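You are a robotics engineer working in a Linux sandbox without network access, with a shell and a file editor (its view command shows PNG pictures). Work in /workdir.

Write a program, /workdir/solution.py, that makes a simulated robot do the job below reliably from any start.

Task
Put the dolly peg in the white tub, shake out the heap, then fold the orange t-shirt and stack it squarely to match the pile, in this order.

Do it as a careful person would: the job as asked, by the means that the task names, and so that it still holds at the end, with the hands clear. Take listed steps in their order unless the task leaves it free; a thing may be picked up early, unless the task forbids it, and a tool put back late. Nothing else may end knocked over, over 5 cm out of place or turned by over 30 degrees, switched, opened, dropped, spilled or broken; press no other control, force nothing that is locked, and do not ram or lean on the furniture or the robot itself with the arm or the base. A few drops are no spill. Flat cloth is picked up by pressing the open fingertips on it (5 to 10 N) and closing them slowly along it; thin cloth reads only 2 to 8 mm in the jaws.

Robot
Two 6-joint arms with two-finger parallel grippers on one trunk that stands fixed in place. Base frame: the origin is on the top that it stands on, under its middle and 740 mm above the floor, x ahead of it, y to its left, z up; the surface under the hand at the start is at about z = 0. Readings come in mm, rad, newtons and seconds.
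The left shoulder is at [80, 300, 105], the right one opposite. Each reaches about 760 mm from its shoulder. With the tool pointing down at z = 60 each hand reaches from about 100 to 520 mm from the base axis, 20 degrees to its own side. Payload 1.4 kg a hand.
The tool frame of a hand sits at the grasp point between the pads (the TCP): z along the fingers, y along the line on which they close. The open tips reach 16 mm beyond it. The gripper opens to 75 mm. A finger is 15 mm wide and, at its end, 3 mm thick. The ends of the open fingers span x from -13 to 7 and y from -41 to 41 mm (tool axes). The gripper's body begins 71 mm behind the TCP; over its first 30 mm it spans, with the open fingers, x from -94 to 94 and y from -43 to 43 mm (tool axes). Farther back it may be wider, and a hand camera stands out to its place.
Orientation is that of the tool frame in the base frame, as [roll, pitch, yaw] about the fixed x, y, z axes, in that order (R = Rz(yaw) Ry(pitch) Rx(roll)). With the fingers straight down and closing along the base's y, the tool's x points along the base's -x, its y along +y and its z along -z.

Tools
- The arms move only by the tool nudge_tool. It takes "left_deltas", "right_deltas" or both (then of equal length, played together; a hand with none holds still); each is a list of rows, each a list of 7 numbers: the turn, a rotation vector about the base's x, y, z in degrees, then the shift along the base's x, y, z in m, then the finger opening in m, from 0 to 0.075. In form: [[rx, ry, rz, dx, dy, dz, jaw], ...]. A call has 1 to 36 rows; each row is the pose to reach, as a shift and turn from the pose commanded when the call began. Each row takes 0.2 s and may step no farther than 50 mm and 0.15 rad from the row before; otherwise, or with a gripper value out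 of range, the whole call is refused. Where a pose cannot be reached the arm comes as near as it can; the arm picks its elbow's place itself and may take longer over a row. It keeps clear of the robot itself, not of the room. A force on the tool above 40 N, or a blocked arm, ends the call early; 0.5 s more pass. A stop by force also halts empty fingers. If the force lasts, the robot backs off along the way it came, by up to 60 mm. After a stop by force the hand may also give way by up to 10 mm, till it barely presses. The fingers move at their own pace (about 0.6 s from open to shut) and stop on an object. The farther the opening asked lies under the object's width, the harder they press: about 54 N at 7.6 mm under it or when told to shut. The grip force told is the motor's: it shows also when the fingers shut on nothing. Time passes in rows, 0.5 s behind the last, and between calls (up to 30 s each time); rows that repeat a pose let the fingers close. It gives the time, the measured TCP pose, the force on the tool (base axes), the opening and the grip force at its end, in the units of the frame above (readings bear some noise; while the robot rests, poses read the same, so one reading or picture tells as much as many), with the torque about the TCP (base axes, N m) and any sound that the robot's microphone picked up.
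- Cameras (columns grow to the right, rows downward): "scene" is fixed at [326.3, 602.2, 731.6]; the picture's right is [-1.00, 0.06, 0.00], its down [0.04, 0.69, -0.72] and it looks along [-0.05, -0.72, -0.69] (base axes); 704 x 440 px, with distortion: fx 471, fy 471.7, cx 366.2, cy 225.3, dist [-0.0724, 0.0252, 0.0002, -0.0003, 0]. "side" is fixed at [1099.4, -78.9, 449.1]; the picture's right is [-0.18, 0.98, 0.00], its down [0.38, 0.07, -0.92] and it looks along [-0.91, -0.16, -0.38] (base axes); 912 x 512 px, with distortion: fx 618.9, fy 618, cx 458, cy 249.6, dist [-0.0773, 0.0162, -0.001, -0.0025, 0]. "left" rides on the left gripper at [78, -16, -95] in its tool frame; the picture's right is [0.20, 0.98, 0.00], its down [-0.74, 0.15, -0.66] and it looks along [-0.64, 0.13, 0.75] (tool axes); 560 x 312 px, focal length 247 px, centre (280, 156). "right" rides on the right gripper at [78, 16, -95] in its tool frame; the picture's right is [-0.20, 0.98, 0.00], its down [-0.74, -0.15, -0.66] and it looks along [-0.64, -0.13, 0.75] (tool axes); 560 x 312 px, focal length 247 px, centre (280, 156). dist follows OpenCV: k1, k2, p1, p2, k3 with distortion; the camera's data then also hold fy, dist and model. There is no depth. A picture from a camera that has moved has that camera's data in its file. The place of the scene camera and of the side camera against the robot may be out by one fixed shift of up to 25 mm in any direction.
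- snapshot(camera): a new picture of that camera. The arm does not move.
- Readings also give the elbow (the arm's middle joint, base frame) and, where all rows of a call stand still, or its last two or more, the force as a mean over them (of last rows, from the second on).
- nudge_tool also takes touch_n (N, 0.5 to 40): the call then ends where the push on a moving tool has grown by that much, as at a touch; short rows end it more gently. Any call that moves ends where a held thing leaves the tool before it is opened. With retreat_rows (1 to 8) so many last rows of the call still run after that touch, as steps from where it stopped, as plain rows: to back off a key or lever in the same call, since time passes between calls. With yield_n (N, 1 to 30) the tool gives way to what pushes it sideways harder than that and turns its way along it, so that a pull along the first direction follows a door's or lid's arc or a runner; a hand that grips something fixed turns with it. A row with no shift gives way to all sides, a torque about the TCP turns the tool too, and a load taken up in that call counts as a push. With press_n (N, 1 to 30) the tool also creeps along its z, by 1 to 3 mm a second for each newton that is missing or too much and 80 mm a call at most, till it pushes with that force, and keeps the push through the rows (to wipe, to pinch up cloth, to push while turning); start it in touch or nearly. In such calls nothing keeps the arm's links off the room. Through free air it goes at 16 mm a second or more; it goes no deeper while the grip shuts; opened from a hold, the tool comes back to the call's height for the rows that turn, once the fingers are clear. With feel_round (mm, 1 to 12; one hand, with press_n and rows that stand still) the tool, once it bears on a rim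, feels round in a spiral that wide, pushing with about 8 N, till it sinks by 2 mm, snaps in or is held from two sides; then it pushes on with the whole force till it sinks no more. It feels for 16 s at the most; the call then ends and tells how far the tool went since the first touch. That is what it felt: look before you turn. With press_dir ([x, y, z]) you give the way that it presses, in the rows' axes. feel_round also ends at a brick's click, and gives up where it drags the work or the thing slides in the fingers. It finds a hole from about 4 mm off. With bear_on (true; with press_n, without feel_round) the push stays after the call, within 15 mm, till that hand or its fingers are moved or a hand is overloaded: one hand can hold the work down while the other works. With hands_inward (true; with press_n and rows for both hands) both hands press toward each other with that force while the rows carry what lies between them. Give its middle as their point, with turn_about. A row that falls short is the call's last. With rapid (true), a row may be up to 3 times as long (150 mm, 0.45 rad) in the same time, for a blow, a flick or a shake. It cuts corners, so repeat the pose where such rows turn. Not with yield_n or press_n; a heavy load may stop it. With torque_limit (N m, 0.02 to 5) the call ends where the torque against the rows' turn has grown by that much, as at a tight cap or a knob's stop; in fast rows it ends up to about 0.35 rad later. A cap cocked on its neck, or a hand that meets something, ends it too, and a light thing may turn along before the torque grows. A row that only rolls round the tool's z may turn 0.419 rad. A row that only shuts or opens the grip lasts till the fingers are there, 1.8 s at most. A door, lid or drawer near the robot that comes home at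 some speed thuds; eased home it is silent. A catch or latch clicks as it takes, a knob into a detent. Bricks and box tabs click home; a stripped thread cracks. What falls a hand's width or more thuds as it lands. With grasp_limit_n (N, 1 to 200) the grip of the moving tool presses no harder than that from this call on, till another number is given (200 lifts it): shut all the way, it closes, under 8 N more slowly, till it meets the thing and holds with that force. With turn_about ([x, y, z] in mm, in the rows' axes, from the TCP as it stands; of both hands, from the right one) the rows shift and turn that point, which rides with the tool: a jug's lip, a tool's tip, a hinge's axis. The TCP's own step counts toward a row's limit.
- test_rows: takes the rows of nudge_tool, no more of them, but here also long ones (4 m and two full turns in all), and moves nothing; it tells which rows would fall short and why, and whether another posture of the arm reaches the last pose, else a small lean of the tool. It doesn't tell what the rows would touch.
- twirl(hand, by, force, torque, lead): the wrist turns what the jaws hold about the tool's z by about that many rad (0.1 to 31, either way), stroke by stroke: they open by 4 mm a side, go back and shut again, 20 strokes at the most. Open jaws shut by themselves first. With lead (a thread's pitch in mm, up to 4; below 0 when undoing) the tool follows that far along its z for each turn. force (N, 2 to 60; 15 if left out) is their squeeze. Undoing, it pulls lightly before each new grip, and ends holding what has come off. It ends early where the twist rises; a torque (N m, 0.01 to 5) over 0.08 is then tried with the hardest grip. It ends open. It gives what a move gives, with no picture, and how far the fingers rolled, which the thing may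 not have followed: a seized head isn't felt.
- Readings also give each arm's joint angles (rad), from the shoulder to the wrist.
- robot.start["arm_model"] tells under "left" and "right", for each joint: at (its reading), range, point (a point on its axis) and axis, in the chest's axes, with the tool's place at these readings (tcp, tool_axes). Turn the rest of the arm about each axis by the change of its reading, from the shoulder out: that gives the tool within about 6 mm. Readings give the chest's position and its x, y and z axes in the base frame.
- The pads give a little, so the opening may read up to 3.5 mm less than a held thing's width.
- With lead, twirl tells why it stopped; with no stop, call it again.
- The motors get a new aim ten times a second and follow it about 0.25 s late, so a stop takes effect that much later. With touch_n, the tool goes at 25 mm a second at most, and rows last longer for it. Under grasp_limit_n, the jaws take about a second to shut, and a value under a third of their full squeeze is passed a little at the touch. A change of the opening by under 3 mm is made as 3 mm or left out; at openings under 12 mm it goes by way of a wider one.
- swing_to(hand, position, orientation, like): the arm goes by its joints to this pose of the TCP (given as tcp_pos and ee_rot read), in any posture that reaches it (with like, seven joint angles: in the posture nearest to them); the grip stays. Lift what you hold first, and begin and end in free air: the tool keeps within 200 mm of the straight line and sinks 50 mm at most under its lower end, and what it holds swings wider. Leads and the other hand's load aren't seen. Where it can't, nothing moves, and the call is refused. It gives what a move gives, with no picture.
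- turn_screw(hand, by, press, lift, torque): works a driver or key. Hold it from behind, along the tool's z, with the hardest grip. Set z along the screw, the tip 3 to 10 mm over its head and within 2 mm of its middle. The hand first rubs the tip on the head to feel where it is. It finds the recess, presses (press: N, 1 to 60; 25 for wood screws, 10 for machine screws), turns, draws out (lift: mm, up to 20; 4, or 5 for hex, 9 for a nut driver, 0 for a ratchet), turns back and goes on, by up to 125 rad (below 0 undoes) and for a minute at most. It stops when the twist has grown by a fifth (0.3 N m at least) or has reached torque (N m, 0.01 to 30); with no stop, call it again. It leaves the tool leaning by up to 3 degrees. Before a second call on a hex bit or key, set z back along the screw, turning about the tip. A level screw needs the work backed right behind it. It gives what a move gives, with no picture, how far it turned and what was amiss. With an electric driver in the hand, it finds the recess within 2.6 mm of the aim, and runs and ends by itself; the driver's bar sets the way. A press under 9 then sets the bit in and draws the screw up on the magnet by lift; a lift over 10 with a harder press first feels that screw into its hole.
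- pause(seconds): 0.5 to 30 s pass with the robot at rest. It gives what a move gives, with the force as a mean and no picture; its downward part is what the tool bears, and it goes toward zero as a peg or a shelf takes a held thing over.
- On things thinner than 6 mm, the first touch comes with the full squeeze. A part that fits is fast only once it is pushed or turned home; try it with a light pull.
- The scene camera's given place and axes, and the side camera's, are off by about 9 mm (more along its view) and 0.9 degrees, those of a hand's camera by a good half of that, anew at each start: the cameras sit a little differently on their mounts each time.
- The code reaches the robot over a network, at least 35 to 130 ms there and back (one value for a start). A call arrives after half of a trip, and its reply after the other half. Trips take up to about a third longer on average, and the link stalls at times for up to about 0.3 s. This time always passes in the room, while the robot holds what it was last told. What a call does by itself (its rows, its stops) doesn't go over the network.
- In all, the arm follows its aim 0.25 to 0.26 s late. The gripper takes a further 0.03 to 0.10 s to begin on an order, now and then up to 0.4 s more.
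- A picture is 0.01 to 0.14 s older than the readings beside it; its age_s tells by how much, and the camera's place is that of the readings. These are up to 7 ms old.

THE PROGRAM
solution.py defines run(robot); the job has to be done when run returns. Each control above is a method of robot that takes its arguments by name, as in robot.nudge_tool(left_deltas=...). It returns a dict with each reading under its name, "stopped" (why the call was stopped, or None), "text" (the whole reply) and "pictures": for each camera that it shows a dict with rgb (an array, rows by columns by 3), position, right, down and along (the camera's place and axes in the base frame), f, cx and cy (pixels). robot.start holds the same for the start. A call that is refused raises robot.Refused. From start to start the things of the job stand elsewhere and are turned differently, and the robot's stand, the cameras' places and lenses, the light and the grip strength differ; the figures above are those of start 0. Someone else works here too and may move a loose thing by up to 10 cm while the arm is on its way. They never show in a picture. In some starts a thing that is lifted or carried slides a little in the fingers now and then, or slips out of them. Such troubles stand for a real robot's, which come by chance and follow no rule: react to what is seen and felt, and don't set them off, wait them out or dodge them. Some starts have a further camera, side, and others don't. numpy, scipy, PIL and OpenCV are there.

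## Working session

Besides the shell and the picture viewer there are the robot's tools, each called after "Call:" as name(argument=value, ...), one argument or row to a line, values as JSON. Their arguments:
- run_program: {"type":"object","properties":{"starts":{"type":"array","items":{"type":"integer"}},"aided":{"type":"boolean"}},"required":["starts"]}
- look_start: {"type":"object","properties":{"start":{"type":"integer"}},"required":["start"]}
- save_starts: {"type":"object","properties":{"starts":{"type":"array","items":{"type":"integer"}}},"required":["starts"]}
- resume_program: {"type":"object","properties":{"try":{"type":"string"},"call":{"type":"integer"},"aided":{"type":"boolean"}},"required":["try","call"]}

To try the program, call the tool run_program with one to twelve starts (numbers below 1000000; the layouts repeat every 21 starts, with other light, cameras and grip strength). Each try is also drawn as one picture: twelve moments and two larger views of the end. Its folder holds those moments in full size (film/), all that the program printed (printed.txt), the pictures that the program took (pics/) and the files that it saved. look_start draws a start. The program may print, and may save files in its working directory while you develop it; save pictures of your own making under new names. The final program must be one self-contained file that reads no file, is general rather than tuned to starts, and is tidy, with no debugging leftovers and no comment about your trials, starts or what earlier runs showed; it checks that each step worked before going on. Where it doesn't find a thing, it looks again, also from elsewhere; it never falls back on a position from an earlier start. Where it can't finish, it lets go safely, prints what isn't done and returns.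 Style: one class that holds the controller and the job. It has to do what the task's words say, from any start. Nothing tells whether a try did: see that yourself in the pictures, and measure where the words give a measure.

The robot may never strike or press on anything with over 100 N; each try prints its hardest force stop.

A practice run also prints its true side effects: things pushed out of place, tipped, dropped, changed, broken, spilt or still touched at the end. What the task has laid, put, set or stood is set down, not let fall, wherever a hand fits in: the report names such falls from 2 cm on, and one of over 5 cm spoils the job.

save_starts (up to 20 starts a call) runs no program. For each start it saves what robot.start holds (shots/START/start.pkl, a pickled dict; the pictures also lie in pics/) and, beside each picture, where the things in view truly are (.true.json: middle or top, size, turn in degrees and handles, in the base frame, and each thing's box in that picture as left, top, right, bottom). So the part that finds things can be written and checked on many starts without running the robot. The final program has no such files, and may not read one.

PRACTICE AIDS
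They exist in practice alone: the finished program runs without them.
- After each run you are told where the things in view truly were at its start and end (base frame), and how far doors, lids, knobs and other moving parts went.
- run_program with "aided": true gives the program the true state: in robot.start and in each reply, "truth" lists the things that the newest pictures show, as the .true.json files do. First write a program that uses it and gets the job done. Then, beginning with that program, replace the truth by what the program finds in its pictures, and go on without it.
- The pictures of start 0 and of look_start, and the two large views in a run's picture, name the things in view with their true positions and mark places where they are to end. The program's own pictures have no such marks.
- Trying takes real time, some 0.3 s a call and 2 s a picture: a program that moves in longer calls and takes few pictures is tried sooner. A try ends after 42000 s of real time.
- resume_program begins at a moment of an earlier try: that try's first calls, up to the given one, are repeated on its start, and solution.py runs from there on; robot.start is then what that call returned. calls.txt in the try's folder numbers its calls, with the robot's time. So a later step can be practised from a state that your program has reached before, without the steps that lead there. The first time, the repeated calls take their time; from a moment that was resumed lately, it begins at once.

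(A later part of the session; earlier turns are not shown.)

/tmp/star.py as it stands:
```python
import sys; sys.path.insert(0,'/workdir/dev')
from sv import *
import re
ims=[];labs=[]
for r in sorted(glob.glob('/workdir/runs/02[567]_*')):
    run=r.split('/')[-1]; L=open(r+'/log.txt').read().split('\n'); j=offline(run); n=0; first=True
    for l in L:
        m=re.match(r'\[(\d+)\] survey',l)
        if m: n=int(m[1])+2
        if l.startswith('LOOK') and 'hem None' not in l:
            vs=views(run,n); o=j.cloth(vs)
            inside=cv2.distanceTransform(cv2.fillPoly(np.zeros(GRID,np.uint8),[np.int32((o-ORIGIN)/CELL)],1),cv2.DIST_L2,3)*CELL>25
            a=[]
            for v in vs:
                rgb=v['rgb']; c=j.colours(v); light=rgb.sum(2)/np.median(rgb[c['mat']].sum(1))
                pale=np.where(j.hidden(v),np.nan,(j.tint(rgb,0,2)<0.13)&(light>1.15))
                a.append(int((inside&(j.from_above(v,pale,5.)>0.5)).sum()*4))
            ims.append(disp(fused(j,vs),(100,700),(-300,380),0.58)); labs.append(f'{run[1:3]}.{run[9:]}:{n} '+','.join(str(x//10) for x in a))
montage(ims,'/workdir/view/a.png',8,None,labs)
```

```bash
cd /workdir; cat src/70_fold.py
```

```text
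    # ---- Folding ----

    def measure(self, outline):
        """The frame of a shirt that lies with its neck far: the hem's middle, the axes (left, ahead), the outline in them."""
        points, turn = outline.astype(float), 0.0
        for _ in range(3):
            axes = np.array([self.unit(turn + PI / 2), self.unit(turn)])
            u, v = axes @ points.T
            collar = np.mean([points[(v + 0.15 * side * u).argmax()] for side in (1, -1)], 0)
            band = (v > v.min() + 60) & (v < v.min() + 160)
            if band.sum() < 20:
                raise Mishap('the shirt does not lie as it should')
            middle = (u[band].min() + u[band].max()) / 2
            sides = [np.median(u[band & side]) for side in (u > middle, u < middle)]
            turn = self.heading(collar - np.array([np.mean(sides), v.min() + 110]) @ axes)
        hem = np.median(np.append(v[(v < v.min() + 60) & (abs(u - middle) < 70)], v.min()))
        return {'origin': np.array([np.mean(sides), hem]) @ axes, 'axes': axes,
                'width': sides[0] - sides[1], 'length': collar @ axes[1] - hem}

    def side(self, outline, out):
        """The middle of the straight side of an outline to which out leads, and the direction square to that side."""
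        left = out[::-1] * [-1, 1]
        u, v = outline @ left, outline @ out
        stations = np.linspace(u.min(), u.max(), 24)[3:-3]
        reach = np.array([v[abs(u - s) < 4].max() for s in stations])
        slope = np.median((reach[9:] - reach[:9]) / (stations[9:] - stations[:9]))
        middle = stations.mean() * left + np.median(reach - slope * (stations - stations.mean())) * out
        return middle, (out - slope * left) / np.hypot(1, slope)

    @staticmethod
    def crossing(outline, point, along):
        """Where a line enters and leaves an outline; the end to which it leads comes first."""
        v = ((outline - point) @ along)[abs((outline - point) @ (along[::-1] * [-1, 1])) < 3]
        if len(v) < 2:
            raise Mishap('the shirt does not lie as it should')
        return point + v.max() * along, point + v.min() * along

    def take_line(self, ends, axes, inward):
        """Takes the ends (for the left hand, for the right) of a line across the shirt; gives the span that keeps it taut."""
        out = (ends[0] - ends[1]) / np.linalg.norm(ends[0] - ends[1])
        self.pinch({h: self.spot(end, SIDE[h] * out, -inward * SIDE[h] * out, axes[h], 8.0) for h, end in zip(HANDS, ends)}, 42.0)
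        return np.linalg.norm(self.fingertips('left') - self.fingertips('right')) + 6

    def halve(self, outline):
        """Hangs the shirt from the line across its middle and lays it down on its lower half, collar to the left."""
        shirt = self.measure(outline)
        left, ahead = shirt['axes']
        ends = self.crossing(outline, shirt['origin'] + (shirt['length'] - TOP_LAYER) * ahead, left)
        span = self.take_line(ends, self.facing(0.25, self.heading(ahead)), 22.0)
        self.drawn = None
        way = ((370, 45, 120, 0), (370, 45, 270, 0), (360, 70, 270, 0.5), (350, 120, 270, 1.0), (335, 200, 265, 1.5))
        self.carry(self.course([self.pair(x, z, span, y, turn) for x, y, z, turn in way],
                               [self.facing(0.3, turn) for *_, turn in way]), hold=2)
        way = ((335, 240, 225), (340, 190, 175), (346, 115, 145), (352, 50, 80), (356, 0, 35), (360, -40, 8))
        self.carry(self.course([self.pair(x, z, span, y, 1.55) for x, y, z in way], self.facing(0.3, 1.55)), step=35)
        self.release(40.0)

    def lies_halved(self, outline):
        shirt = self.box(outline)
        return (370 < shirt['length'] < 480 and 200 < shirt['width'] < 275 and abs(np.sin(shirt['along'])) < 0.35
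                and cv2.contourArea(outline) > 62000)

    def take_side(self, outline):
        """Takes the halved shirt by the ends of the line on which its near side is to be folded; gives the span."""
        middle, out = self.side(outline, self.unit(-PI / 2))
        turn = self.heading(-out) - PI / 2
        centre = np.mean(self.crossing(outline, middle - 30 * out, self.unit(turn)), 0)
        ends = self.crossing(outline, centre - (PANEL / 2 + 2.5) * self.unit(turn), -out)
        return self.take_line(ends, self.facing(0.3, turn), 26.0)

    def lay_on(self, outline, pile):
        """Lets the halved shirt down on the pile, to and fro, so that both its sides come to lie under its middle."""
        span, turn = self.take_side(outline), pile['along'] - PI / 2
        x, y = np.mean([self.fingertips(h)[:2] for h in HANDS], 0)
        way = [self.pair(x + ahead, z, span, y - aside) for ahead, aside, z in ((30, 0, 110), (85, 0, 270), (95, 25, 375))]
        self.carry(self.course(way, self.facing(0.3)))
        near, far = 14.5 - PANEL / 2, 22.5 + PANEL / 2
        way = ((far - 165, PANEL + 165), (far - 80, PANEL + 72), (far - 10, PANEL + 15), (far, PANEL), (far - 60, PANEL - 36),
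               (near + 68, 70), (near + 33, 45), (near, 22))
        way = [(*(pile['centre'] + ahead * self.unit(turn)), PILE + z) for ahead, z in way]
        ways = self.course([self.pair(x, z, span, y, turn) for x, y, z in way], self.facing(0.3, turn))
        self.carry({h: way[0] for h, way in ways.items()}, hold=3)
        self.carry({h: way[1:] for h, way in ways.items()}, step=30, hold=1)
        self.settle(HANDS)
        self.release(36.0)
```

```bash
cd /workdir; cat src/50_cloth.py
```

```text
    # ---- Handling cloth ----

    def cloth(self, views):
        """The outline of the orange shirt."""
        found = self.outlines(self.chart(views, ['orange'], 5.0), 4000)
        if not found:
            raise Mishap('the shirt does not show')
        return found[0]

    def look_at_shirt(self):
        """Views of the working area, from further places while the shirt does not show, and the shirt's outline."""
        views = self.survey()
        for spot in LOOKOUTS:
            try:
                return views, self.cloth(views)
            except Mishap:
                views += self.look_down(spot)
        raise RuntimeError('the shirt was not found')

    def spot(self, tip, out, offset, axes, play=80.0):
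        """A grasp at an offset from a tip of the outline; out leads off the cloth, play lets the tip wander along its edge."""
        out = out / np.linalg.norm(out)
        return {'tip': np.array(tip, float), 'out': out, 'offset': offset - self.depth * out, 'axes': axes, 'play': play}

    def closing(self, hand, point, line):
        """Upright tool axes that close along a line, with the camera on the side that suits the arm."""
        natural = self.heading(point - [BASE_X, SIDE[hand] * BASE_Y]) + PI - 0.45 * SIDE[hand]
        camera = self.heading(line) + PI / 2
        return self.tool(camera + PI * (np.cos(camera - natural) < 0))

    @staticmethod
    def leaning(axes, lean):
        """Tool axes tipped so that the fingers point toward a level vector, by its length in rad."""
        return Rotation.from_rotvec([lean[1], -lean[0], 0]).as_matrix() @ axes

    def fingertips(self, hand):
        point, axes = self.aim(hand)
        return point + TIP * axes[:, 2]

    def grasps(self, spots, height):
        return self.postures({h: np.append(s['tip'] + s['offset'], height) for h, s in spots.items()},
                             {h: s['axes'] for h, s in spots.items()}, level=True, ahead=TIP)

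    def rim(self, view, height):
        """The points of the shirt's outline that a view shows."""
        chart = self.chart([view], ['orange'], height)
        rim = (chart > 0.5) & (cv2.dilate(np.uint8(chart <= 0.5), np.ones((3, 3))) > 0)
        return ORIGIN + CELL * np.argwhere(rim)[:, ::-1]

    def refind(self, hand, spot, height):
        """Finds the tip of a spot anew from close by; the flatter the camera looks at it, the less that counts."""
        view = self.view(hand)
        sight = self.eye(view)[0] - np.append(spot['tip'], height)
        trust = np.interp(sight[2] / np.linalg.norm(sight), [0.5, 0.75], [0, 1])
        points = self.rim(view, height + 5) - spot['tip']
        points = points[np.linalg.norm(points, axis=1) < 50]
        if len(points) >= 10:
            score = points @ spot['out'] - (points @ spot['out'][::-1].dot(np.diag([-1, 1]))) ** 2 / spot['play']
            spot['tip'] = spot['tip'] + trust * points[score > score.max() - 1.5].mean(0)
        elif trust > 0.5:
            raise Mishap('the cloth is not where it was seen')

    def pinch(self, spots, opening, height=0.0):
        """Presses open fingertips on the cloth, closes them along it and lifts it a little."""
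        def raised(by):
            return self.shifted(dict.fromkeys(spots, by * UP), grasps)

        def pressed(postures):
            return {h: q + self.load(h, q, -PINCH * UP) for h, q in postures.items()}

        grasps = self.grasps(spots, height)
        high, low = raised(130), raised(55)
        self.move({h: [high[h], low[h]] for h in spots}, dict.fromkeys(spots, 75.0), step=70, hold=2)
        for hand, spot in spots.items():
            if 'out' in spot:
                self.refind(hand, spot, height)
        grasps = self.grasps(spots, height)
        self.move(raised(35), dict.fromkeys(spots, opening), rows=2, hold=1)
        legs = raised(16), raised(8), raised(3), pressed(raised(3))
        self.move({h: [leg[h] for leg in legs] for h in spots}, step=22, hold=1)
        for _ in range(3):
            self.move(pressed(self.shifted({h: (self.place(h) - self.forward(h, grasps[h])[0]) * UP for h in spots}, grasps)))
            try:
                self.move({h: self.goal[h] for h in spots}, dict.fromkeys(spots, 0.0), rows=3, hold=1)
                return self.carry(raised(25))
            except Mishap:
                if not self.state['stopped'] or max(self.jaw[h] for h in spots) == 0:
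                    raise
        raise Mishap('the cloth keeps leaving the fingers')

    def carry(self, ways, step=45.0, hold=0):
        """Moves hands that hold cloth; high over the table, a move that is cut short is taken up again once."""
        try:
            self.move(ways, step=step, hold=hold)
        except Mishap:
            if not all(self.holds(h) and self.place(h)[2] > 120 for h in ways):
                raise
            ways = {h: np.reshape(way, (-1, 6)) for h, way in ways.items()}
            nearest = sum(np.linalg.norm(way - self.joints(h), axis=1) for h, way in ways.items()).argmin()
            self.move({h: way[nearest:] for h, way in ways.items()}, step=30, hold=hold)
        if not all(self.holds(h) for h in ways):
            raise Mishap('the cloth is not in the fingers')

    def holds(self, hand):
        return self.jaw[hand] == 0 and self.width(hand) > 0.4

    def course(self, waypoints, axes=None):
        """Postures that take the fingertips through waypoints (each a point for every hand).

        The tools keep near to the axes, which are given once or for each waypoint, else near to their present ones.
        """
        near, ways = self.goal, {h: [] for h in waypoints[0]}
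        axes = axes or self.axes()
        for points, wanted in zip(waypoints, axes if isinstance(axes, list) else [axes] * len(waypoints)):
            near = self.postures(points, wanted, near=near, ahead=TIP)
            for hand in ways:
                ways[hand].append(near[hand])
        return ways

    def release(self, opening=45.0, away=None):
        """Lets go of cloth that the hands have brought down, and leaves it upward or by a level shift for each."""
        away = away or dict.fromkeys(HANDS, np.zeros(2))
        self.move({h: self.goal[h] for h in away}, dict.fromkeys(away, opening), hold=1)
        low, high = (self.shifted({h: np.append(part * away[h], z) for h in away}) for part, z in ((0.7, 10), (1, 65)))
        self.move({h: [low[h], high[h]] for h in away})

    def pair(self, x, z, span, y=MIDDLE, turn=0.0):
        """Points for the two hands, a span apart round a middle, side by side unless they are turned."""
        return {h: np.append([x, y] + SIDE[h] * span / 2 * self.unit(PI / 2 + turn), z) for h in HANDS}

    def axes(self):
        return {h: self.aim(h)[1] for h in HANDS}

    def facing(self, lean, turn=0.0, inside=False):
        """Tools side by side that lean toward each other, with the cameras outside or the left one inside."""
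        return {'left': self.tool(turn - PI / 2, -lean) if inside else self.tool(turn + PI / 2, lean),
                'right': self.tool(turn - PI / 2, lean)}

    def stretch(self):
        """Draws the hands apart until the cloth between them is taut; gives their distance."""
        for _ in range(16):
            span = self.place('left')[1] - self.place('right')[1]
            if self.aim('left')[0][1] - self.aim('right')[0][1] > span + 15:
                break
            self.carry(self.shifted({h: np.array([0, 13.0 * SIDE[h], 0]) for h in HANDS}))
        return span

    def shake(self):
        high = {h: self.goal[h] for h in HANDS}
        low = self.shifted(dict.fromkeys(HANDS, np.array([-30.0, 0, -70])))
        self.carry({h: [low[h], low[h], high[h], high[h]] * 2 for h in HANDS}, step=140)
```

```bash
cd /workdir; cat src/60_unfold.py src/80_pile.py
```

```text
    # ---- Shaking out and spreading ----

    def tip_spot(self, hand, tip, centre):
        out = (tip - centre) / np.linalg.norm(tip - centre)
        return self.spot(tip, out, -16 * out, self.closing(hand, tip, out[::-1] * [-1, 1]))

    def take_tips(self, left, right):
        self.pinch({'left': self.tip_spot('left', left, right), 'right': self.tip_spot('right', right, left)}, 40.0)

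    def take_heap(self, outline, anew):
        """Takes the cloth by its two farthest tips or, anew, by one of them and the tip that stands out between.

        Where they lie close, one is first drawn away.
        """
        hull = cv2.convexHull(outline)[:, 0].astype(float)
        apart = np.linalg.norm(hull[:, None] - hull, axis=-1)
        tips = hull[list(np.unravel_index(apart.argmax(), apart.shape))]
        if anew:
            apex = hull[abs((hull - tips[0]) @ self.unit(self.heading(tips[1] - tips[0]) + PI / 2)).argmax()]
            tips = [apex, max(tips, key=lambda p: np.linalg.norm(p - apex))]
        left, right = sorted(tips, key=lambda p: -p[1] - 0.3 * p[0])
        if np.linalg.norm(left - right) > 350 or anew:
            return self.take_tips(left, right)
        self.move({'right': PARK}, step=90)
        self.pinch({'left': self.tip_spot('left', left, right)}, 40.0)
        toward = np.array([480.0, 160.0]) - right
        left = right + 390 * toward / np.linalg.norm(toward)
        self.carry(self.course([{'left': np.append(left, 50)}]))
        self.move({'right': SURVEY[1]['right']}, step=90, hold=3)
        outline = self.cloth([self.view('right')])
        right = outline[np.linalg.norm(outline - left, axis=1).argmax()]
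        self.pinch({'right': self.tip_spot('right', right, left)}, 40.0)

    def hang(self, height, span, inside=False):
        """Holds the cloth up, draws it taut from a span between the hands and shakes it; gives their distance."""
        left, right = (self.fingertips(h) for h in HANDS)
        first, turn = np.linalg.norm((left - right)[:2]), self.wrap(self.heading(left - right) - PI / 2)
        way, axes = [], []
        if max(left[2], right[2]) < 100:
            way, axes = [{h: self.fingertips(h) + 100 * UP for h in HANDS}], [self.axes()]
        for part in np.linspace(0, 1, 2 + int(abs(turn) / 0.5))[1:]:
            x, y, z, wide = (1 - part) * np.r_[(left + right)[:2] / 2, 150, first] + part * np.array([330, MIDDLE, height, span])
            way.append(self.pair(x, z, wide, y, (1 - part) * turn))
            axes.append(self.facing(0.3, (1 - part) * turn, inside))
        self.carry(self.course(way, axes), step=70)
        span = self.stretch()
        self.shake()
        return span

    def unwind(self, upper, span):
        """Shakes the cloth as it hangs from one hand, so that what is wound round its held edge falls open."""
        lower = HANDS[upper == 'left']
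        below = np.array([350, 30 + SIDE[lower] * 0.28 * span, 490 - 0.75 * span])
        ways = self.course([{upper: np.array([x, 30 + SIDE[upper] * 0.17 * span, z]), lower: below}
                            for x, z in ((385, 490), (315, 400))], self.facing(0.3))
        self.carry({h: way[0] for h, way in ways.items()}, step=70)
        self.carry({h: [low, low, high, high] * 2 for h, (high, low) in ways.items()}, step=140)

    def shake_out(self):
        """Shakes the held cloth and lays it down, drawing it toward the robot; gives how wide it has opened."""
        span = self.hang(425, np.linalg.norm(self.place('left') - self.place('right')))
        for hand in HANDS:
            self.unwind(hand, span)
        self.carry(self.course([self.pair(330, 425, span - 10)], self.facing(0.3)), step=70)
        self.shake()
        way = ((530, 320), (510, 250), (390, 120), (265, 20), (215, 5))
        self.carry(self.course([self.pair(x, z, span, 15) for x, z in way], self.facing(0.3)))
        self.release()
        return span

    def find_hem(self, outline):
        """The corners of the hem where it lies flat (left, right, as seen from the neck), or None."""
        if cv2.contourArea(outline) < 80000:
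            return None
        points = outline.astype(float)
        corners = [int(np.linalg.norm(points - c, axis=1).argmin()) for c in cv2.approxPolyDP(outline, 5, True)[:, 0]]
        best, least = None, 1.0
        for first in corners:
            ring = np.roll(points, -first, 0) - points[first]
            for last in (np.array(corners) - first) % len(points):
                width = np.linalg.norm(ring[last])
                if not (270 < width < 345 and 45 < last < len(ring) - 90):
                    continue
                along = ring[last] / width
                inward = np.array([along[1], -along[0]])
                sides = np.array([ring[-45], ring[last + 45] - ring[last]])
                sides /= np.linalg.norm(sides, axis=1)[:, None]
                fault = (abs(ring[:last] @ inward).max() / 28) ** 2 + ((1 - sides @ inward) / 0.3).sum()
                if fault < least:
                    best, least = (points[first], points[first] + ring[last]), fault
        return best

    @staticmethod
    def corners(outline, out):
        """The corners (left, right, looking outward) of the end of an outline to which out leads."""
        left = out[::-1] * [-1, 1]
        return [outline[(outline @ (out + side * left)).argmax()].astype(float) for side in (1, -1)]

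    def face_up(self, views, outline):
        """Whether the star on the shirt's front shows."""
        stars = [self.inside(outline, 30) & (self.chart([view], ['pale'], 5.0) > 0.5) for view in views]
        return max(star.sum() for star in stars) * CELL ** 2 > 700

    def take_hem(self, corners):
        """Takes the hem's corners (left, right, looking outward), with the hands facing each other."""
        left = (corners[0] - corners[1]) / np.linalg.norm(corners[0] - corners[1])
        out, sides = left[::-1] * [1, -1], [(corners[0], left), (corners[1], -left)]
        sides = sides if left @ [0.6, 1] > 0 else sides[::-1]
        axes = self.facing(0.25, self.heading(sides[0][1]) - PI / 2)
        self.pinch({hand: self.spot(tip, side + out, -14 * out - 13 * side, axes[hand])
                    for hand, (tip, side) in zip(HANDS, sides)}, 30.0)

    def spread(self, sideways):
        """Shakes the shirt by its hem and lays it down, drawing it toward the robot or to the right; gives that way.

        Taken up again from the side, the shirt has changed hands and so comes to lie on its other face.
        """
        span = self.hang(455, 250.0)
        if sideways:
            way = ((360, 50, 445, 0.5), (375, 60, 430, 1.0), (380, 85, 390, 1.45), (375, 115, 290, 1.5),
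                   (360, 100, 200, 1.5), (350, 20, 105, 1.5), (345, -40, 30, 1.5), (345, -65, 8, 1.5))
        else:
            way = ((515, 85, 455, 0), (622, 85, 425, 0), (608, 85, 370, 0), (480, 75, 245, 0), (340, 60, 115, 0),
                   (230, 48, 30, 0), (182, MIDDLE, 8, 0))
        self.carry(self.course([self.pair(x, z, span, y, turn) for x, y, z, turn in way],
                               [self.facing(0.3, turn) for *_, turn in way]))
        self.release()
        return self.unit(PI + way[-1][3])

    def put_down(self):
        """After a mishap: lays down what the hands still hold, from one hand across the table, and lets go."""
        held = [h for h in HANDS if self.holds(h)]
        try:
            if len(held) == 1 and self.place(held[0])[2] > 130:
                self.move({HANDS[held[0] == 'left']: PARK}, step=90)
                way = ((0, 400), (0, 260), (150, 90), (230, 8))
                self.move(self.course([{held[0]: np.array([370, y, z])} for y, z in way], self.facing(0.3)), step=45)
            elif held:
                spots = {h: self.tips(h)[:2] for h in held}
                self.move(self.course([{h: np.append(spot, self.level(spot) + 12) for h, spot in spots.items()}]), step=35)
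            self.release()
        except Mishap:
            self.set_jaws(dict.fromkeys(HANDS, 45.0))

    def lies_flat(self, outline):
        shirt = self.measure(outline)
        return 280 < shirt['width'] < 340 and shirt['length'] > 370 and cv2.contourArea(outline) > 118000

    def flatten(self):
        """Shakes the shirt out and spreads it until it lies flat on its back with the neck far; gives its outline."""
        shakes, spreads, anew = 0, 0, False
        for _ in range(20):
            try:
                views, outline = self.look_at_shirt()
                neck_far = self.drawn is not None and self.drawn[0] < -0.7
                face_down = neck_far and not self.face_up(views, outline)
                if neck_far and not face_down and self.lies_flat(outline):
                    return outline
                hem = self.find_hem(outline) if self.drawn is None else self.corners(outline, self.drawn)
                if spreads < 5 and hem and 240 < np.linalg.norm(hem[0] - hem[1]) < 350:
                    spreads, self.depth = spreads + 1, 3.0 * (spreads % 3)
                    self.take_hem(hem)
                    self.drawn = None
                    self.drawn = self.spread(face_down)
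                else:
                    self.drawn, spreads = None, 0
                    self.take_heap(outline, anew)
                    span, shakes = self.shake_out(), shakes + 1
                    anew = not anew and (span > 450 or shakes % 3 == 0)
            except Mishap:
                self.put_down()
        raise RuntimeError('the shirt did not come to lie flat')

    # ---- The pile ----

    def find_pile(self, views, collar=None):
        """The pile, bare or with the shirt on it, and the heading of its collar: near to a given one, else away from its star."""
        for colours, height in ((['blue'], PILE), (['blue', 'orange'], PILE + PACKET)):
            for outline in self.outlines(self.chart(views, colours, height - 8), 15000):
                pile = {**self.box(outline), 'height': height}
                if 200 < pile['length'] < 320 and 165 < pile['width'] < 270:
                    if collar is None:
                        star = self.inside(cv2.convexHull(outline), 14) & (self.chart(views, ['white'], PILE) > 0.5)
                        if star.sum() < 50 or height > PILE:
                            continue
                        collar = self.heading(pile['centre'] - ORIGIN - CELL * np.argwhere(star).mean(0)[::-1])
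                    return {**pile, 'along': collar + self.wrap(4 * (pile['along'] - collar)) / 4}
        return None

    def look_at_pile(self, pile):
        """Finds the pile anew, allowing for how the shirt on it shifts its outline."""
        self.blocks['pile'] = pile
        self.withdraw()
        self.travel({'left': PARK})
        pile = self.search('pile', lambda views: self.find_pile(views, pile['along']), pile['centre'])
        bulge = self.bulge * np.exp(1j * pile['along'])
        self.blocks['pile'] = {**pile, 'centre': pile['centre'] - [bulge.real, bulge.imag]}
        return self.blocks['pile']

    def plan_drag(self, pile, goal):
        """The way of a fingertip on the pile's top that draws it toward a goal, following like a trailer.

        Points in the plane are complex numbers here.
        """
        step = complex(*(goal['centre'] - pile['centre']))
        step *= min(1, STROKE / abs(step)) / 4
        a, b = np.mgrid[-1:1:21j, -1:1:21j].reshape(2, -1)
        grip = a * (pile['length'] / 2 - 48) + 1j * b * (pile['width'] / 2 - 38)
        turn, way = np.full(len(grip), pile['along']), []
        for count in range(5):
            arm = grip * np.exp(1j * turn)
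            way.append(complex(*pile['centre']) + count * step + arm)
            turn = turn + (count < 4) * (arm.conj() * step).imag / GYRATION ** 2
        over = abs(way[0] - complex(BASE_X, -BASE_Y)) - REACH
        cost = (90 * abs(self.wrap(turn - goal['along'])) + 3 * np.maximum(abs(a), abs(b)) ** 4 + 0.02 * abs(grip)
                + 5 * np.maximum(over, 0) + 0.3 * np.maximum(over + 60, 0))
        way = np.array(way)[:, cost.argmin()]
        return np.c_[way.real, way.imag]

    def drag(self, pile, goal):
        """Draws the pile one stroke toward a goal, with the shut fingers pressed steeply on its top; gives how far they went."""
        way, height = self.plan_drag(pile, goal), pile['height'] - 4
        axes = self.euler('ZYZ', self.heading(way[0] - [BASE_X, -BASE_Y]), PI / 2 + 1.1, 1.9)

        def at(point, above=0.0):
            return self.posture('right', np.append(point, height + above), axes, ahead=TIP, floor=20.0)

        on, force = [at(point) for point in way], PRESS * np.append(0.5 * self.unit(self.heading(way[-1] - way[0])), -1)
        self.move({'right': [at(way[0], 110), at(way[0], 40)]}, {'right': 0.0}, step=90, hold=1)
        self.move({'right': [at(way[0], 12), on[0], on[0] + self.load('right', on[0], -PRESS * UP)]}, step=16, hold=1)
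        if abs(self.tips('right')[2] - height) > 20:
            raise Mishap('the fingers have come down on something else')
        self.move({'right': [q + self.load('right', q, force) for q in on]}, step=14, hold=1)
        self.move({'right': [on[-1], at(way[-1], 25)]})
        return way[-1] - way[0]

    def plan_shove(self, pile, goal):
        """The way of a fingertip on the pile's near side that steers it toward a goal, and that side's inward heading."""
        rest, half = goal['centre'] - pile['centre'], goal['width'] / 2
        count = int(np.linalg.norm(rest) / SHOVE) + 1

        def misses(x):
            length, twists = x[0], x[0] * x[1:] / CURVE
            headings = pile['along'] - PI / 2 + twists.cumsum() - twists / 2
            return np.r_[length * self.unit(headings).sum(1) - rest,
                         75 * self.wrap(pile['along'] + twists.sum() - goal['along']), 5 * x[1:]]

        bounds = np.r_[8, -np.ones(count)], np.r_[1.1 * SHOVE, np.ones(count)]
        length, steer = least_squares(misses, np.mean(bounds, 0), bounds=bounds).x[:2]
        twist, aside = length * steer / CURVE, -SHOVE_GYRATION ** 2 * steer / CURVE
        inward = pile['along'] + twist / 2 - PI / 2
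        gone = np.r_[-STANDOFF, -32, -18, np.linspace(5, length, 2 + int(length / 30))]
        part = np.maximum(gone, 0) / length
        turn = pile['along'] + part * twist
        way = np.outer(length * self.unit(inward), part) + aside * self.unit(turn)
        return pile['centre'] + (way + (half - np.minimum(gone, 0)) * self.unit(turn + PI / 2)).T, inward

    def shove(self, pile, goal):
        """Pushes the lowest shirt one stroke toward a goal, in short moves that each make up for what the last has missed.

        The fingertips first feel for the table and then keep just off it. The left hand pushes as far as it reaches,
        since the right one would wedge on the table so near to its shoulder. Gives how far they went.
        """
        way, inward = self.plan_shove(pile, goal)
        hand = HANDS[int(np.linalg.norm(way[-1] - [BASE_X, BASE_Y]) > 690)]
        axes, miss = self.euler('ZYZ', inward - 0.3 * (hand == 'left'), PI / 2 + 0.7, 1.63 * SIDE[hand]), np.zeros(3)

        def at(point):
            return self.posture(hand, point, axes, ahead=TIP, floor=16.0)

        if hand == 'left':
            self.travel({'right': PARK})
        self.travel({hand: at(np.append(way[0], 160))}, {hand: 0.0})
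        self.move({hand: [at(np.append(way[0], z)) for z in (90, 35)]}, hold=1)
        q = at(np.append(way[0], 9))
        self.move({hand: [q, q + self.load(hand, q, -7 * UP)]}, step=12, hold=1)
        table = self.tips(hand)[2]
        if table > 16:
            raise Mishap('the fingers have come down on something else')
        self.move({hand: at(np.append(way[0] - 6 * self.unit(inward), table + 15))}, hold=1)
        for point in np.c_[way[1:], np.full(len(way) - 1, table + 7.5)]:
            self.move({hand: at(point + miss)}, step=12)
            miss = np.clip(miss + (point - self.tips(hand)) * [0.8, 0.8, 0.6], -15, 15)
        self.move({hand: at(point + np.append(-28 * self.unit(inward), 14))})
        return way[-1] - way[3]

    def stroke(self, move, goal):
        """Makes one stroke on the pile, and looks where it has got to."""
        pile = self.blocks.pop('pile')
        try:
            pile = {**pile, 'centre': pile['centre'] + move(pile, goal)}
        except Mishap:
            pass
        self.look_at_pile(pile)

    def fetch_pile(self, goal):
        """Draws the pile to where both hands reach over it."""
        self.look_at_pile(self.blocks['pile'])
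        for _ in range(9):
            if np.linalg.norm(goal['centre'] - self.blocks['pile']['centre']) < 24:
                return self.blocks['pile']
            self.stroke(self.drag, goal)
        raise RuntimeError('the pile could not be brought within reach')

    def return_pile(self):
        """Pushes the pile back to its place."""
        home, bare = self.homes['pile'], self.blocks['pile']
        bulge = complex(*(self.look_at_pile(bare)['centre'] - bare['centre'])) * np.exp(-1j * bare['along'])
        if abs(bulge) < 30:
            self.bulge, self.blocks['pile']['centre'] = bulge, bare['centre']
        for _ in range(12):
            pile = self.blocks['pile']
            if (home['centre'] - pile['centre']) @ self.unit(pile['along'] - PI / 2) < 14:
                self.bulge = 0
                return
            self.stroke(self.shove, home)
        raise RuntimeError('the pile could not be pushed back')
```

```bash
cd /workdir; cat src/30_vision.py; cat dev/star.py dev/full.py dev/base.py
```

```text
    # ---- Cameras ----

    def view(self, hand):
        picture = self.robot.snapshot(camera=hand)['pictures'][hand]
        rgb = cv2.GaussianBlur(picture['rgb'].astype(np.float32), (0, 0), 0.7)
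        return {'hand': hand, 'rgb': rgb * self.balance[hand], 'reading': self.reading(hand),
                'shut': self.width(hand) < 1, 'arms': [self.balls(h, self.joints(h)) for h in HANDS]}

    @staticmethod
    def mount(hand, error):
        """Place and axes (right, down, along) of a hand's camera in the tool frame."""
        s = SIDE[hand]
        axes = Job.euler('ZYX', PI / 2 - s * 0.2043, 0, 0) @ Job.euler('ZYX', 0, 0, -0.7168)
        return np.array([78, -16 * s, -95]) + error[9:12], Rotation.from_rotvec(error[6:9]).as_matrix() @ axes

    def camera(self, hand, reading, error):
        point, axes = self.forward(hand, reading + error[:6])
        shift, turn = self.mount(hand, error)
        return point + axes @ shift, axes @ turn

    def eye(self, view):
        return self.camera(view['hand'], view['reading'], self.error[view['hand']])

    def project(self, view, points):
        centre, axes = self.eye(view)
        seen = (points - centre) @ axes
        pixels = CENTRE + FOCAL * seen[..., :2] / np.maximum(seen[..., 2:], 1)
        return np.where(seen[..., 2:] > 1, pixels, -1e4)

    @staticmethod
    def tint(rgb, plus, minus):
        return (rgb[..., plus] - rgb[..., minus]) / (rgb.sum(-1) + 30)

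    def table_edges(self, view):
        """Two points (edge number, column, row) of each table edge that a view shows."""
        green, red = self.tint(view['rgb'], 1, 0), view['rgb'][..., 0]
        level, across, found = np.median(green[green > 0.02]), np.arange(-36, 36, 0.5), []
        (right, left, near), rng = TABLE, np.random.default_rng(0)
        for edge, (first, last, outward) in enumerate((((near, right, 0), (1100, right, 0), (0, -1, 0)),
                                                       ((near, left, 0), (1100, left, 0), (0, 1, 0)),
                                                       ((near, right, 0), (near, left, 0), (-1, 0, 0)))):
            points = np.linspace(first, last, 200)
            pixels = self.project(view, points)
            inside = (abs(pixels - CENTRE) < CENTRE + 25).all(1)
            if inside.sum() < 5:
                continue
            start, end = pixels[inside][[0, -1]]
            along = (end - start) / np.linalg.norm(end - start)
            normal = np.array([-along[1], along[0]])
            normal *= np.sign(normal @ (self.project(view, points[inside][0] + outward) - start))
            steps = []
            for s in np.arange(0, np.linalg.norm(end - start), 4):
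                scan = (start + s * along + across[:, None] * normal - 0.5).T[::-1]
                g, r = (map_coordinates(layer, scan, order=1, cval=np.nan) for layer in (green, red))
                for j in 12 + np.nonzero((g[12:-13] > 0.35 * level) & (g[13:-12] <= 0.35 * level))[0]:
                    if (g[j - 11:j - 4].min() > 0.5 * level and g[j + 5:j + 11].max() < -0.02
                            and r[j:j + 6].max() > r[j - 10:j - 5].mean() + 15):
                        rise = np.clip(np.diff(r[j - 4:j + 5]), 0, None) ** 2
                        steps.append((s, np.average(across[j - 4:j + 4] + 0.25, weights=rise)))
            if len(steps) < 12:
                continue
            s, off = np.array(steps).T
            pairs = [p for p in rng.choice(len(s), (60, 2)) if abs(s[p[0]] - s[p[1]]) > 15]
            fits = [abs(off - np.polyval(np.polyfit(s[p], off[p], 1), s)) < 1 for p in pairs]
            good = max(fits, key=np.sum, default=s < 0)
            if good.sum() >= 12:
                line = np.polyfit(s[good], off[good], 1)
                for at in s[good].mean() + s[good].std() * np.array([-1, 1]):
                    found.append((edge, *(start + at * along + np.polyval(line, at) * normal)))
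        return found

    def find_fingers(self, hand, views):
        """Keeps the outline of the shut fingers, which are dark in every view; gives their tip's pixel."""
        light = np.median([np.maximum(self.tint(v['rgb'], 1, 0) * 12, self.tint(v['rgb'], 0, 2) * 4)
                           for v in views], 0)
        _, labels = cv2.connectedComponents(cv2.morphologyEx(np.uint8(light < 0.45), cv2.MORPH_OPEN, np.ones((2, 2))))
        mask = labels == labels[280, 280]
        rows, columns = np.nonzero(mask[100:, 250:310])
        top = rows < rows.min() + 3
        self.fingers[hand] = cv2.dilate(np.uint8(mask), np.ones((9, 9))) > 0
        return np.array([250.5 + columns[top].mean(), 100.0 + rows.min()])

    def calibrate(self):
        """Finds the joints' offsets and the cameras' seats from the table's edges and the fingertips."""
        views = []
        self.move(self.shifted(dict.fromkeys(HANDS, 120 * UP)), dict.fromkeys(HANDS, 0.0), step=60)
        for postures in [dict.fromkeys(HANDS, q) for q in CALIBRATION] + SURVEY[:1]:
            self.travel(postures, hold=3)
            views += [self.view(h) for h in HANDS]
        self.fit_calibration(views)

    def fit_calibration(self, views):
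        tips, seen = {}, {}
        for hand in HANDS:
            own = [v for v in views if v['hand'] == hand]
            mat = np.median([np.nanmedian(self.from_above(v, v['rgb'])[40:380, 60:450], (0, 1)) for v in own], 0)
            self.balance[hand] = np.float32(MAT / mat)
            for v in own:
                v['rgb'] *= self.balance[hand]
            tips[hand] = self.find_fingers(hand, own)
            seen[hand] = np.array([[*v['reading'], *e] for v in own for e in self.table_edges(v)]).reshape(-1, 9)
        spread = np.r_[np.tile([0.012, 0.01, 0.012, 0.03, 0.03, 0.03, 0.006, 0.006, 0.006, 3, 3, 3], 2), 8, 8, 8, 0.01]

        def misses(x):
            table, turn, out = TABLE + x[24:27], self.euler('ZYX', x[27], 0, 0), []
            anchors = np.array([[0, table[0], 0], [0, table[1], 0], [table[2], 0, 0]]) @ turn.T
            for hand, error in zip(HANDS, x[:24].reshape(2, 12)):
                shift, axes = self.mount(hand, error)
                tip = (APEX - shift) @ axes
                out.append(CENTRE + FOCAL * tip[:2] / tip[2] - tips[hand])
                edge = seen[hand][:, 6].astype(int)
                centre, axes = self.camera(hand, seen[hand][:, :6], error)
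                line = np.einsum('nji,nj->ni', axes, np.cross(anchors[edge] - centre, turn.T[edge // 2]))
                out.append(((line[:, :2] * (seen[hand][:, 7:] - CENTRE)).sum(1) + FOCAL * line[:, 2])
                           / np.hypot(line[:, 0], line[:, 1]))
            return np.concatenate(out)

        x = np.zeros(28)
        for scale in (4.0, 0.7):
            x = least_squares(lambda y: np.r_[np.arcsinh(misses(y) / scale) * scale / 0.7, y / spread],
                              x, x_scale=spread).x
        self.error = dict(zip(HANDS, x[:24].reshape(2, 12)))
        self.table = np.append(TABLE + x[24:27], x[27])
        for hand in HANDS:
            self.goal[hand] = self.command[hand] - self.lead[hand] + self.error[hand][:6]
        return misses(x)

    def from_above(self, view, layer, height=3.0):
        """A layer of a view, drawn on the map's grid as if all lay at one height; NaN where it is unseen."""
        rows, columns = np.indices(GRID)
        points = np.dstack([ORIGIN[0] + CELL * columns, ORIGIN[1] + CELL * rows, np.full(GRID, height)])
        pixels = np.float32(self.project(view, points) - 0.5)
        return cv2.remap(np.float32(layer), pixels[..., 0], pixels[..., 1], cv2.INTER_LINEAR, borderValue=(np.nan,) * 3)

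    def hidden(self, view):
        """The pixels of a view that show the robot itself."""
        rgb, (centre, axes) = view['rgb'], self.eye(view)
        if view['shut']:
            mask = np.uint8(self.fingers[view['hand']])
        else:
            grey = (self.tint(rgb, 1, 0) < 0.03) & (abs(self.tint(rgb, 0, 2)) < 0.15) & (rgb.sum(2) < 330)
            _, labels = cv2.connectedComponents(cv2.morphologyEx(np.uint8(grey), cv2.MORPH_OPEN, np.ones((3, 3))))
            mask = cv2.dilate(np.uint8(np.isin(labels, labels[240:][labels[240:] > 0])), np.ones((7, 7)))
        for hand, balls in zip(HANDS, view['arms']):
            first = 13 if hand == view['hand'] else 0
            for ball, radius in zip(balls[first:], RADII[first:]):
                depth = (ball - centre) @ axes[:, 2]
                if depth > 0.5 * np.linalg.norm(ball - centre):
                    cv2.circle(mask, np.int32(self.project(view, ball)).tolist(), int(FOCAL * (radius + 12) / depth), 1, -1)
        return mask > 0

    def colours(self, view):
        """Masks of a view for the mat, pale wood, the orange cloth, white and blue."""
        rgb = np.minimum(view['rgb'], 255 * self.balance[view['hand']].min())
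        warm, green = self.tint(rgb, 0, 2), self.tint(rgb, 1, 0)
        mat = (green > 0.022) & (abs(warm) < 0.1)
        light = rgb.sum(2) / (np.median(rgb[mat].sum(1)) if mat.sum() > 3000 else 300)
        mat &= light < 1.45
        return {'mat': mat, 'wood': ~mat & (warm > 0.075) & (green > -0.115) & (light > 0.8), 'orange': (warm > 0.15) & (green < -0.01),
                'white': ~mat & (abs(warm) <= 0.075) & (light > 0.75), 'pale': (warm < 0.13) & (light > 1.15),
                'blue': (warm < -0.1) & (self.tint(rgb, 2, 1) > 0.04)}

    def chart(self, views, kinds, height=3.0):
        """Map of the table: 1 where the views show one of these colours, 0 where not, NaN where unseen."""
        rows, columns = np.indices(GRID)
        x, y = ORIGIN[0] + CELL * columns, ORIGIN[1] + CELL * rows
        total, weights = np.zeros(GRID), np.zeros(GRID)
        for view in views:
            colours, centre = self.colours(view), self.eye(view)[0]
            shown = np.where(self.hidden(view), np.nan, np.any([colours[k] for k in kinds], 0))
            layer = self.from_above(view, shown, height)
            weight = np.isfinite(layer) / ((x - centre[0]) ** 2 + (y - centre[1]) ** 2 + centre[2] ** 2) ** 2
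            total, weights = total + weight * np.nan_to_num(layer), weights + weight
        across = y - self.table[3] * x
        total[(across < self.table[0] + 14) | (across > self.table[1] - 14)] = 0
        return total / np.where(weights > 0, weights, np.nan)

    @staticmethod
    def outlines(chart, least=300.0):
        """Outlines (mm) of the patches of a map, the largest first."""
        found = cv2.findContours(np.uint8(chart > 0.5), cv2.RETR_EXTERNAL, cv2.CHAIN_APPROX_NONE)[0]
        found = [np.float32(ORIGIN + CELL * c[:, 0]) for c in found]
        return sorted((c for c in found if cv2.contourArea(c) > least), key=cv2.contourArea, reverse=True)

    @staticmethod
    def inside(outline, margin):
        """The cells of the map that lie inside an outline by more than a margin."""
        filled = cv2.fillPoly(np.zeros(GRID, np.uint8), [np.int32((outline - ORIGIN) / CELL)], 1)
        return cv2.distanceTransform(filled, cv2.DIST_L2, 3) * CELL > margin

    def box(self, outline):
        """Centre, length, width and the heading of the long side of the least rectangle round an outline."""
        centre, (a, b), angle = cv2.minAreaRect(outline)
        along = (np.radians(angle) + (PI / 2 if b > a else 0)) % PI
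        return {'centre': np.array(centre), 'length': max(a, b) + CELL, 'width': min(a, b) + CELL, 'along': along}

    def overlook(self, hand, spot, height, pixel=(280, 70)):
        """A posture from which the camera looks steeply down on a spot and shows it at a pixel."""
        ray = np.append((np.array(pixel) - CENTRE) / FOCAL, 1)
        target, seed = np.append(spot, 0), np.array([0.0, 0.3, 1.2, 1.2, 1.1, 1.6])
        error, outward = np.append(np.zeros(6), self.error[hand][6:]), target - [BASE_X, SIDE[hand] * BASE_Y, 0]
        eye = target + height * UP + outward * max(290 / np.linalg.norm(outward) - 1, 0)

        def misses(q):
            centre, axes = self.camera(hand, q, error)
            sight = (target - centre) / np.linalg.norm(target - centre)
            return np.r_[(centre - eye) * [1, 1, 2], 900 * (axes @ ray / np.linalg.norm(ray) - sight),
                         25 * (q - seed)]

        return least_squares(misses, seed, bounds=(LOW + [0.15, 0.15, 0.65, 0.15, 0.15, 0.15], HIGH - 0.15)).x

    def survey(self):
        """Views of the working area from both hands."""
        self.withdraw()
        views = []
        for postures in SURVEY[::-1]:
            self.travel(postures, dict.fromkeys(HANDS, 0.0), hold=3)
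            views += [self.view(h) for h in HANDS]
        return views
import sys; sys.path.insert(0,'/workdir/dev')
from sv import *
import re
def nums(s): return [np.array(eval(m),float) for m in re.findall(r'\([-\d,]+\)',s)]
def star(j,views,outline):
    chart=np.nan_to_num(j.chart(views,['white','pale'],8.0))*j.inside(cv2.convexHull(outline),0)
    f=j.outlines(chart,500)
    if not f: return None
    return ORIGIN+CELL*np.argwhere(j.inside(f[0],0))[:,::-1]
ims=[];labs=[]
for run in sys.argv[1:]:
  for d in sorted(glob.glob(f'/workdir/runs/{run}_*'),key=lambda d:int(d.split('start')[-1].split('_')[0])):
    r=d.split('/')[-1]; L=open(d+'/log.txt').read().split('\n')
    for i,l in enumerate(L):
        if not re.match(r'RELEASE \d+ halve',l): continue
        for stage,c in (('f',[int(x.split()[1]) for x in L[:i] if x.startswith('LOOK')][-1:]),('h',[int(x.split()[1]) for x in L[i:] if x.startswith('LOOK')][:1])):
            if not c or stage!=os.environ.get('W','f'): continue
            j=offline(r,c[0]); vs=views(r,c[0],6); o=j.cloth(vs); s=star(j,vs,o)
            own=[x for x in (L[:i] if stage=='f' else L[i:]) if x.startswith('    own')]; own=nums(own[-1 if stage=='f' else 0]) if own else [np.zeros(3)]*5
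            if s is None: print(r,'none'); continue
            cen=s.mean(0); z=(s-cen)@[1,1j]; ang=np.angle((z**5).sum())/5
            if stage=='f':
                m=j.measure(o); a=j.unit(ang); n=a[::-1]*[-1,1]
                print(r,'area',len(s)*4,'cen',I(cen),'ang %.0f'%np.degrees(ang),'q %.2f'%(abs((z**5).sum())/(abs(z)**5).sum()),'axis %.0f'%np.degrees(j.heading(m['axes'][1])),'neck',I([(own[4][:2]-cen)@a,(own[4][:2]-cen)@n]),'collar %.0f'%((m['origin']+m['length']*m['axes'][1]-cen)@a))
                pts=[cen,cen-55*a+170*n,cen-55*a-170*n]; ims.append(disp(fused(j,vs),(130,600),(-190,290),.8,vs[-1]['truth'],pts,[np.array(pts[1:])]))
            else:
                mid,out=j.side(o,j.unit(-PI/2)); al=out[::-1]*[-1,1]; old=np.mean(j.crossing(o,mid-30*out,al),0)
                print(r,'area',len(s)*4,'star-old %.0f'%((cen-old)@al),'neck-star %.0f'%((own[4][:2]-cen)@al),'neck-old %.0f'%((own[4][:2]-old)@al),'tip-fold %.0f'%((mid-s)@out).max(),'neck-fold %.0f'%((mid-own[4][:2])@out))
                ims.append(disp(fused(j,vs),(120,600),(-110,260),.8,vs[-1]['truth'],[cen,old],[]))
            labs.append(r)
montage(ims,'/workdir/view/a.png',min(len(ims),4 if os.environ.get('W','f')=='f' else 6),None,labs)
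import sys,traceback; sys.path.insert(0,'/workdir/dev')
import base
from base import *
class D(Dev):
    def lay_on(s,o,p):
        s.log('LAY',I(p['centre']),round(np.degrees(p['along'])),I([p['length'],p['width']])); Job.lay_on(s,o,p); s.withdraw(); s.tell('laid')
    def on_pile(s,p):
        o=Job.on_pile(s,p)
        if len(o): s.log('PACKET',s.n,I(o.min(0)),I(o.max(0)),round(float(cv2.contourArea(cv2.convexHull(o))/np.ptp(o,axis=0).prod()),2))
        return o
    def misfit(s,p):
        m=Job.misfit(s,p); s.log('MISFIT',m); print('misfit %.0f'%m); return m
    def lies_halved(s,o):
        r=Job.lies_halved(s,o); b=s.box(o); s.log('HALVED',r,I([b['length'],b['width'],np.degrees(b['along']),cv2.contourArea(o)])); return r
    def release(s,*a,**k):
        s.log('RELEASE',s.n,sys._getframe(1).f_code.co_name); s.snap('scene'); Job.release(s,*a,**k)
    def hang(s,*a):
        r=Job.hang(s,*a); s.log('HUNG',s.n,sys._getframe(1).f_code.co_name,round(r)); return r
    def carry(s,*a,**k):
        Job.carry(s,*a,**k)
        if sys._getframe(1).f_code.co_name=='lay_on': s.snap('scene'); s.log('SHOT',s.n,'lay_on')
    def survey(s):
        if time.time()-s.t0>s.P.get('cap',6000): s.homes={}; raise RuntimeError('dev time')
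        v=Job.survey(s); s.log('LOOK',s.n,sys._getframe(2).f_code.co_name); s.snap('side'); s.shirt(); return v
    def measure(s,o):
        m=Job.measure(s,o); s.log('MEASURE',I(m['origin']),m['axes'][1],I([m['width'],m['length'],cv2.contourArea(o)])); return m
    def carry_tub(s,g):
        s.log('TUB',I(g['centre']))
        try: Job.carry_tub(s,g)
        finally: s.tell('tub')
    def fold(s):
        h=s.homes['pile']; s.log('HOME',I(h['centre']),round(np.degrees(h['along'])),I([h['length'],h['width']])); Job.fold(s)
    def stroke(s,move,g):
        p=s.blocks['pile']; s.log('STROKE',move.__name__,'pile',I(p['centre']),round(np.degrees(p['along'])),I([p['length'],p['width']]))
        def m(*a):
            try: return move(*a)
            except Mishap as e: s.log('FAILED',e); print(s.n,e); raise
        try: return Job.stroke(s,m,g)
        finally: s.tell()
    def attempt(s,step):
        def f():
            try: step()
            except Exception: s.log(traceback.format_exc()); raise
        return Job.attempt(s,f)
def run(robot):
    j=D(robot); j.P=variant(); j.log('P',j.P)
    for k,v in j.P.items():
        if k.isupper(): setattr(base,k,v)
    j.run(); j.tell('end'); j.store()
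"""development wrapper: builds Job from src/, logs, stores state for resuming"""
import sys,glob,os,time,pickle,copy
sys.path.insert(0,'/workdir/dev')
SRC=''.join(open(f).read() for f in sorted(glob.glob('/workdir/src/*.py')))
exec(compile(SRC,'job','exec'))
np.set_printoptions(precision=2,suppress=True,linewidth=200)
def I(v): return '('+','.join(str(int(round(float(a)))) for a in v)+')'
def V(*a): return np.array(a,float)
def startno(): return int(os.getcwd().split('start')[-1].split('_')[0])
def P(f): return pickle.load(open(f,'rb'))
class Tap:
    """counts and logs the robot's calls"""
    def __init__(s,robot,job): s.r=robot; s.job=job; s.start=robot.start; s.Refused=robot.Refused
    def __getattr__(s,name):
        def call(**kw):
            j=s.job; r=getattr(s.r,name)(**kw); j.n+=1; j.truth=r.get('truth') or j.truth
            if name!='nudge_tool': j.store()
            if name=='snapshot':
                c=kw['camera']; pic=dict(r['pictures'][c]); cv2.imwrite(f'p{j.n:03d}_{c}.png',pic['rgb'][...,::-1])
                pic.update(balance=j.balance.get(c),arms=[j.balls(h,j.joints(h)) for h in HANDS],cam=c,truth=r.get('truth'),error=copy.deepcopy(j.error),reading={h:j.reading(h) for h in HANDS},jaw={h:j.width(h) for h in HANDS}); pickle.dump(pic,open(f'p{j.n:03d}_{c}.pkl','wb'))
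            elif name!='nudge_tool': j.log(f'[{j.n}] {name}',r['text'][:200].replace('\n',' '))
            return r
        return call
class Dev(Job):
    SKIP=('robot','state','out','t0','hist','truth')
    def __init__(s,robot,resume=None):
        s.n=0; s.truth=robot.start.get('truth'); s.t0=time.time(); s.out=open('log.txt','w',buffering=1); s.hist={}; s.fresh=False
        Job.__init__(s,Tap(robot,s))
        if resume:
            s.__dict__.update(P(f'/workdir/runs/{resume[0]}/st{resume[1]:03d}.pkl'))
            s.n=resume[1]
    def store(s):
        d={k:v for k,v in s.__dict__.items() if k not in s.SKIP and k!='SKIP'}; pickle.dump(d,open(f'st{s.n:03d}.pkl','wb'))
    def log(s,*a): print(*a,file=s.out)
    def send(s,commands,jaws,**o):
        try: Job.send(s,commands,jaws,**o)
        finally: s.note(commands); s.store()
    def note(s,commands):
        r=s.state; f=sys._getframe(2); names=[]
        while f and len(names)<2:
            if f.f_code.co_name not in('move','<dictcomp>','run','g','carry'): names.append(f.f_code.co_name)
            if f.f_code.co_name=='run': break
            f=f.f_back
        txt=f"[{s.n}] {'<'.join(names)} t={r['time_s']:.0f}/{time.time()-s.t0:.0f} {r['stopped'] or ''}"
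        for h in commands: txt+=f" |{h[0]} {I(Job.tips(s,h) if 'shove' in names or 'drag' in names else s.place(h))} e{I(s.place(h)-s.aim(h)[0])} F{I(r[h+'_contact_force'])} w={r[h+'_grip_width']}"
        s.log(txt)
        for l in r['text'].split('\n'):
            if not l.startswith(('left_','right_','time_s','chest','left joints','right joints')): s.log('     >',l)
        with open('dyn.pkl','ab') as o: pickle.dump((s.n,{h:(s.command[h],s.reading(h),r[h+'_contact_force'],r[h+'_wrist_torque'],s.lead[h]) for h in commands}),o)
    def refind(s,h,spot,z):
        t=spot['tip'].copy()
        try: Job.refind(s,h,spot,z)
        finally: s.log('    refind',h,I(t),I(spot['tip']-t))
    def tell(s,what=''):
        T={}
        for c in ('scene','side'):
            s.snap(c); T.update({t['name']:t for t in s.truth or []})
        s.log('TRUE',what,*[f"{n.split()[1]} {I(t['centre'][:2])} {t['yaw']:.0f}" for n,t in T.items() if n.startswith(('folded','white tub'))],*[f"orange {' '.join(map(I,t['corners']))} neck {I(t['neck'])} own {' '.join(map(I,t['own_corners']))} top {t['top_z']}" for n,t in T.items() if n.startswith('orange')])
    def put_down(s): s.log('MISHAP',sys.exc_info()[1]); print(s.n,sys.exc_info()[1]); Job.put_down(s)
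    def watch(s,*names):
        for name in names:
            def g(*a,name=name,f=getattr(s,name),**k):
                try: return f(*a,**k)
                finally: s.log('    after',name); s.snap('scene'); s.shirt()
            setattr(s,name,g); s.SKIP=s.SKIP+(name,)
    def snap(s,*cams):
        for c in cams:
            try: s.robot.snapshot(camera=c)
            except s.robot.Refused: pass
    def shirt(s):
        for t in (s.truth or []):
            if t['name'].startswith('orange'): s.log('    own',*map(I,t['own_corners']),'neck',I(t['neck']),'open',t['lies_open'],'top',t['top_z'],'box',*map(I,t['corners'])); return t
def offline(run,call=None):
    j=Job.__new__(Job); f=sorted(glob.glob(f'/workdir/runs/{run}/st*.pkl'))[-1] if call is None else f'/workdir/runs/{run}/st{call:03d}.pkl'
    j.__dict__.update(P(f)); j.log=print; return j
def asview(f):
    p=P(f); h=p['cam']; return {'hand':h,'rgb':cv2.GaussianBlur(p['rgb'].astype(np.float32),(0,0),0.7)*np.float32(p.get('balance',1)),'reading':p['reading'][h],'shut':p['jaw'][h]<1,'truth':p['truth'],'arms':p.get('arms',[])}
def variant():
    """takes the next entry of /workdir/queue.txt"""
    import fcntl
    with open('/workdir/queue.txt','r+') as f:
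        fcntl.flock(f,fcntl.LOCK_EX); l=f.read().strip().split('\n'); f.seek(0); f.truncate(); f.write('\n'.join(l[1:])+'\n')
    print(l[0]); return eval('dict('+l[0]+')')
```

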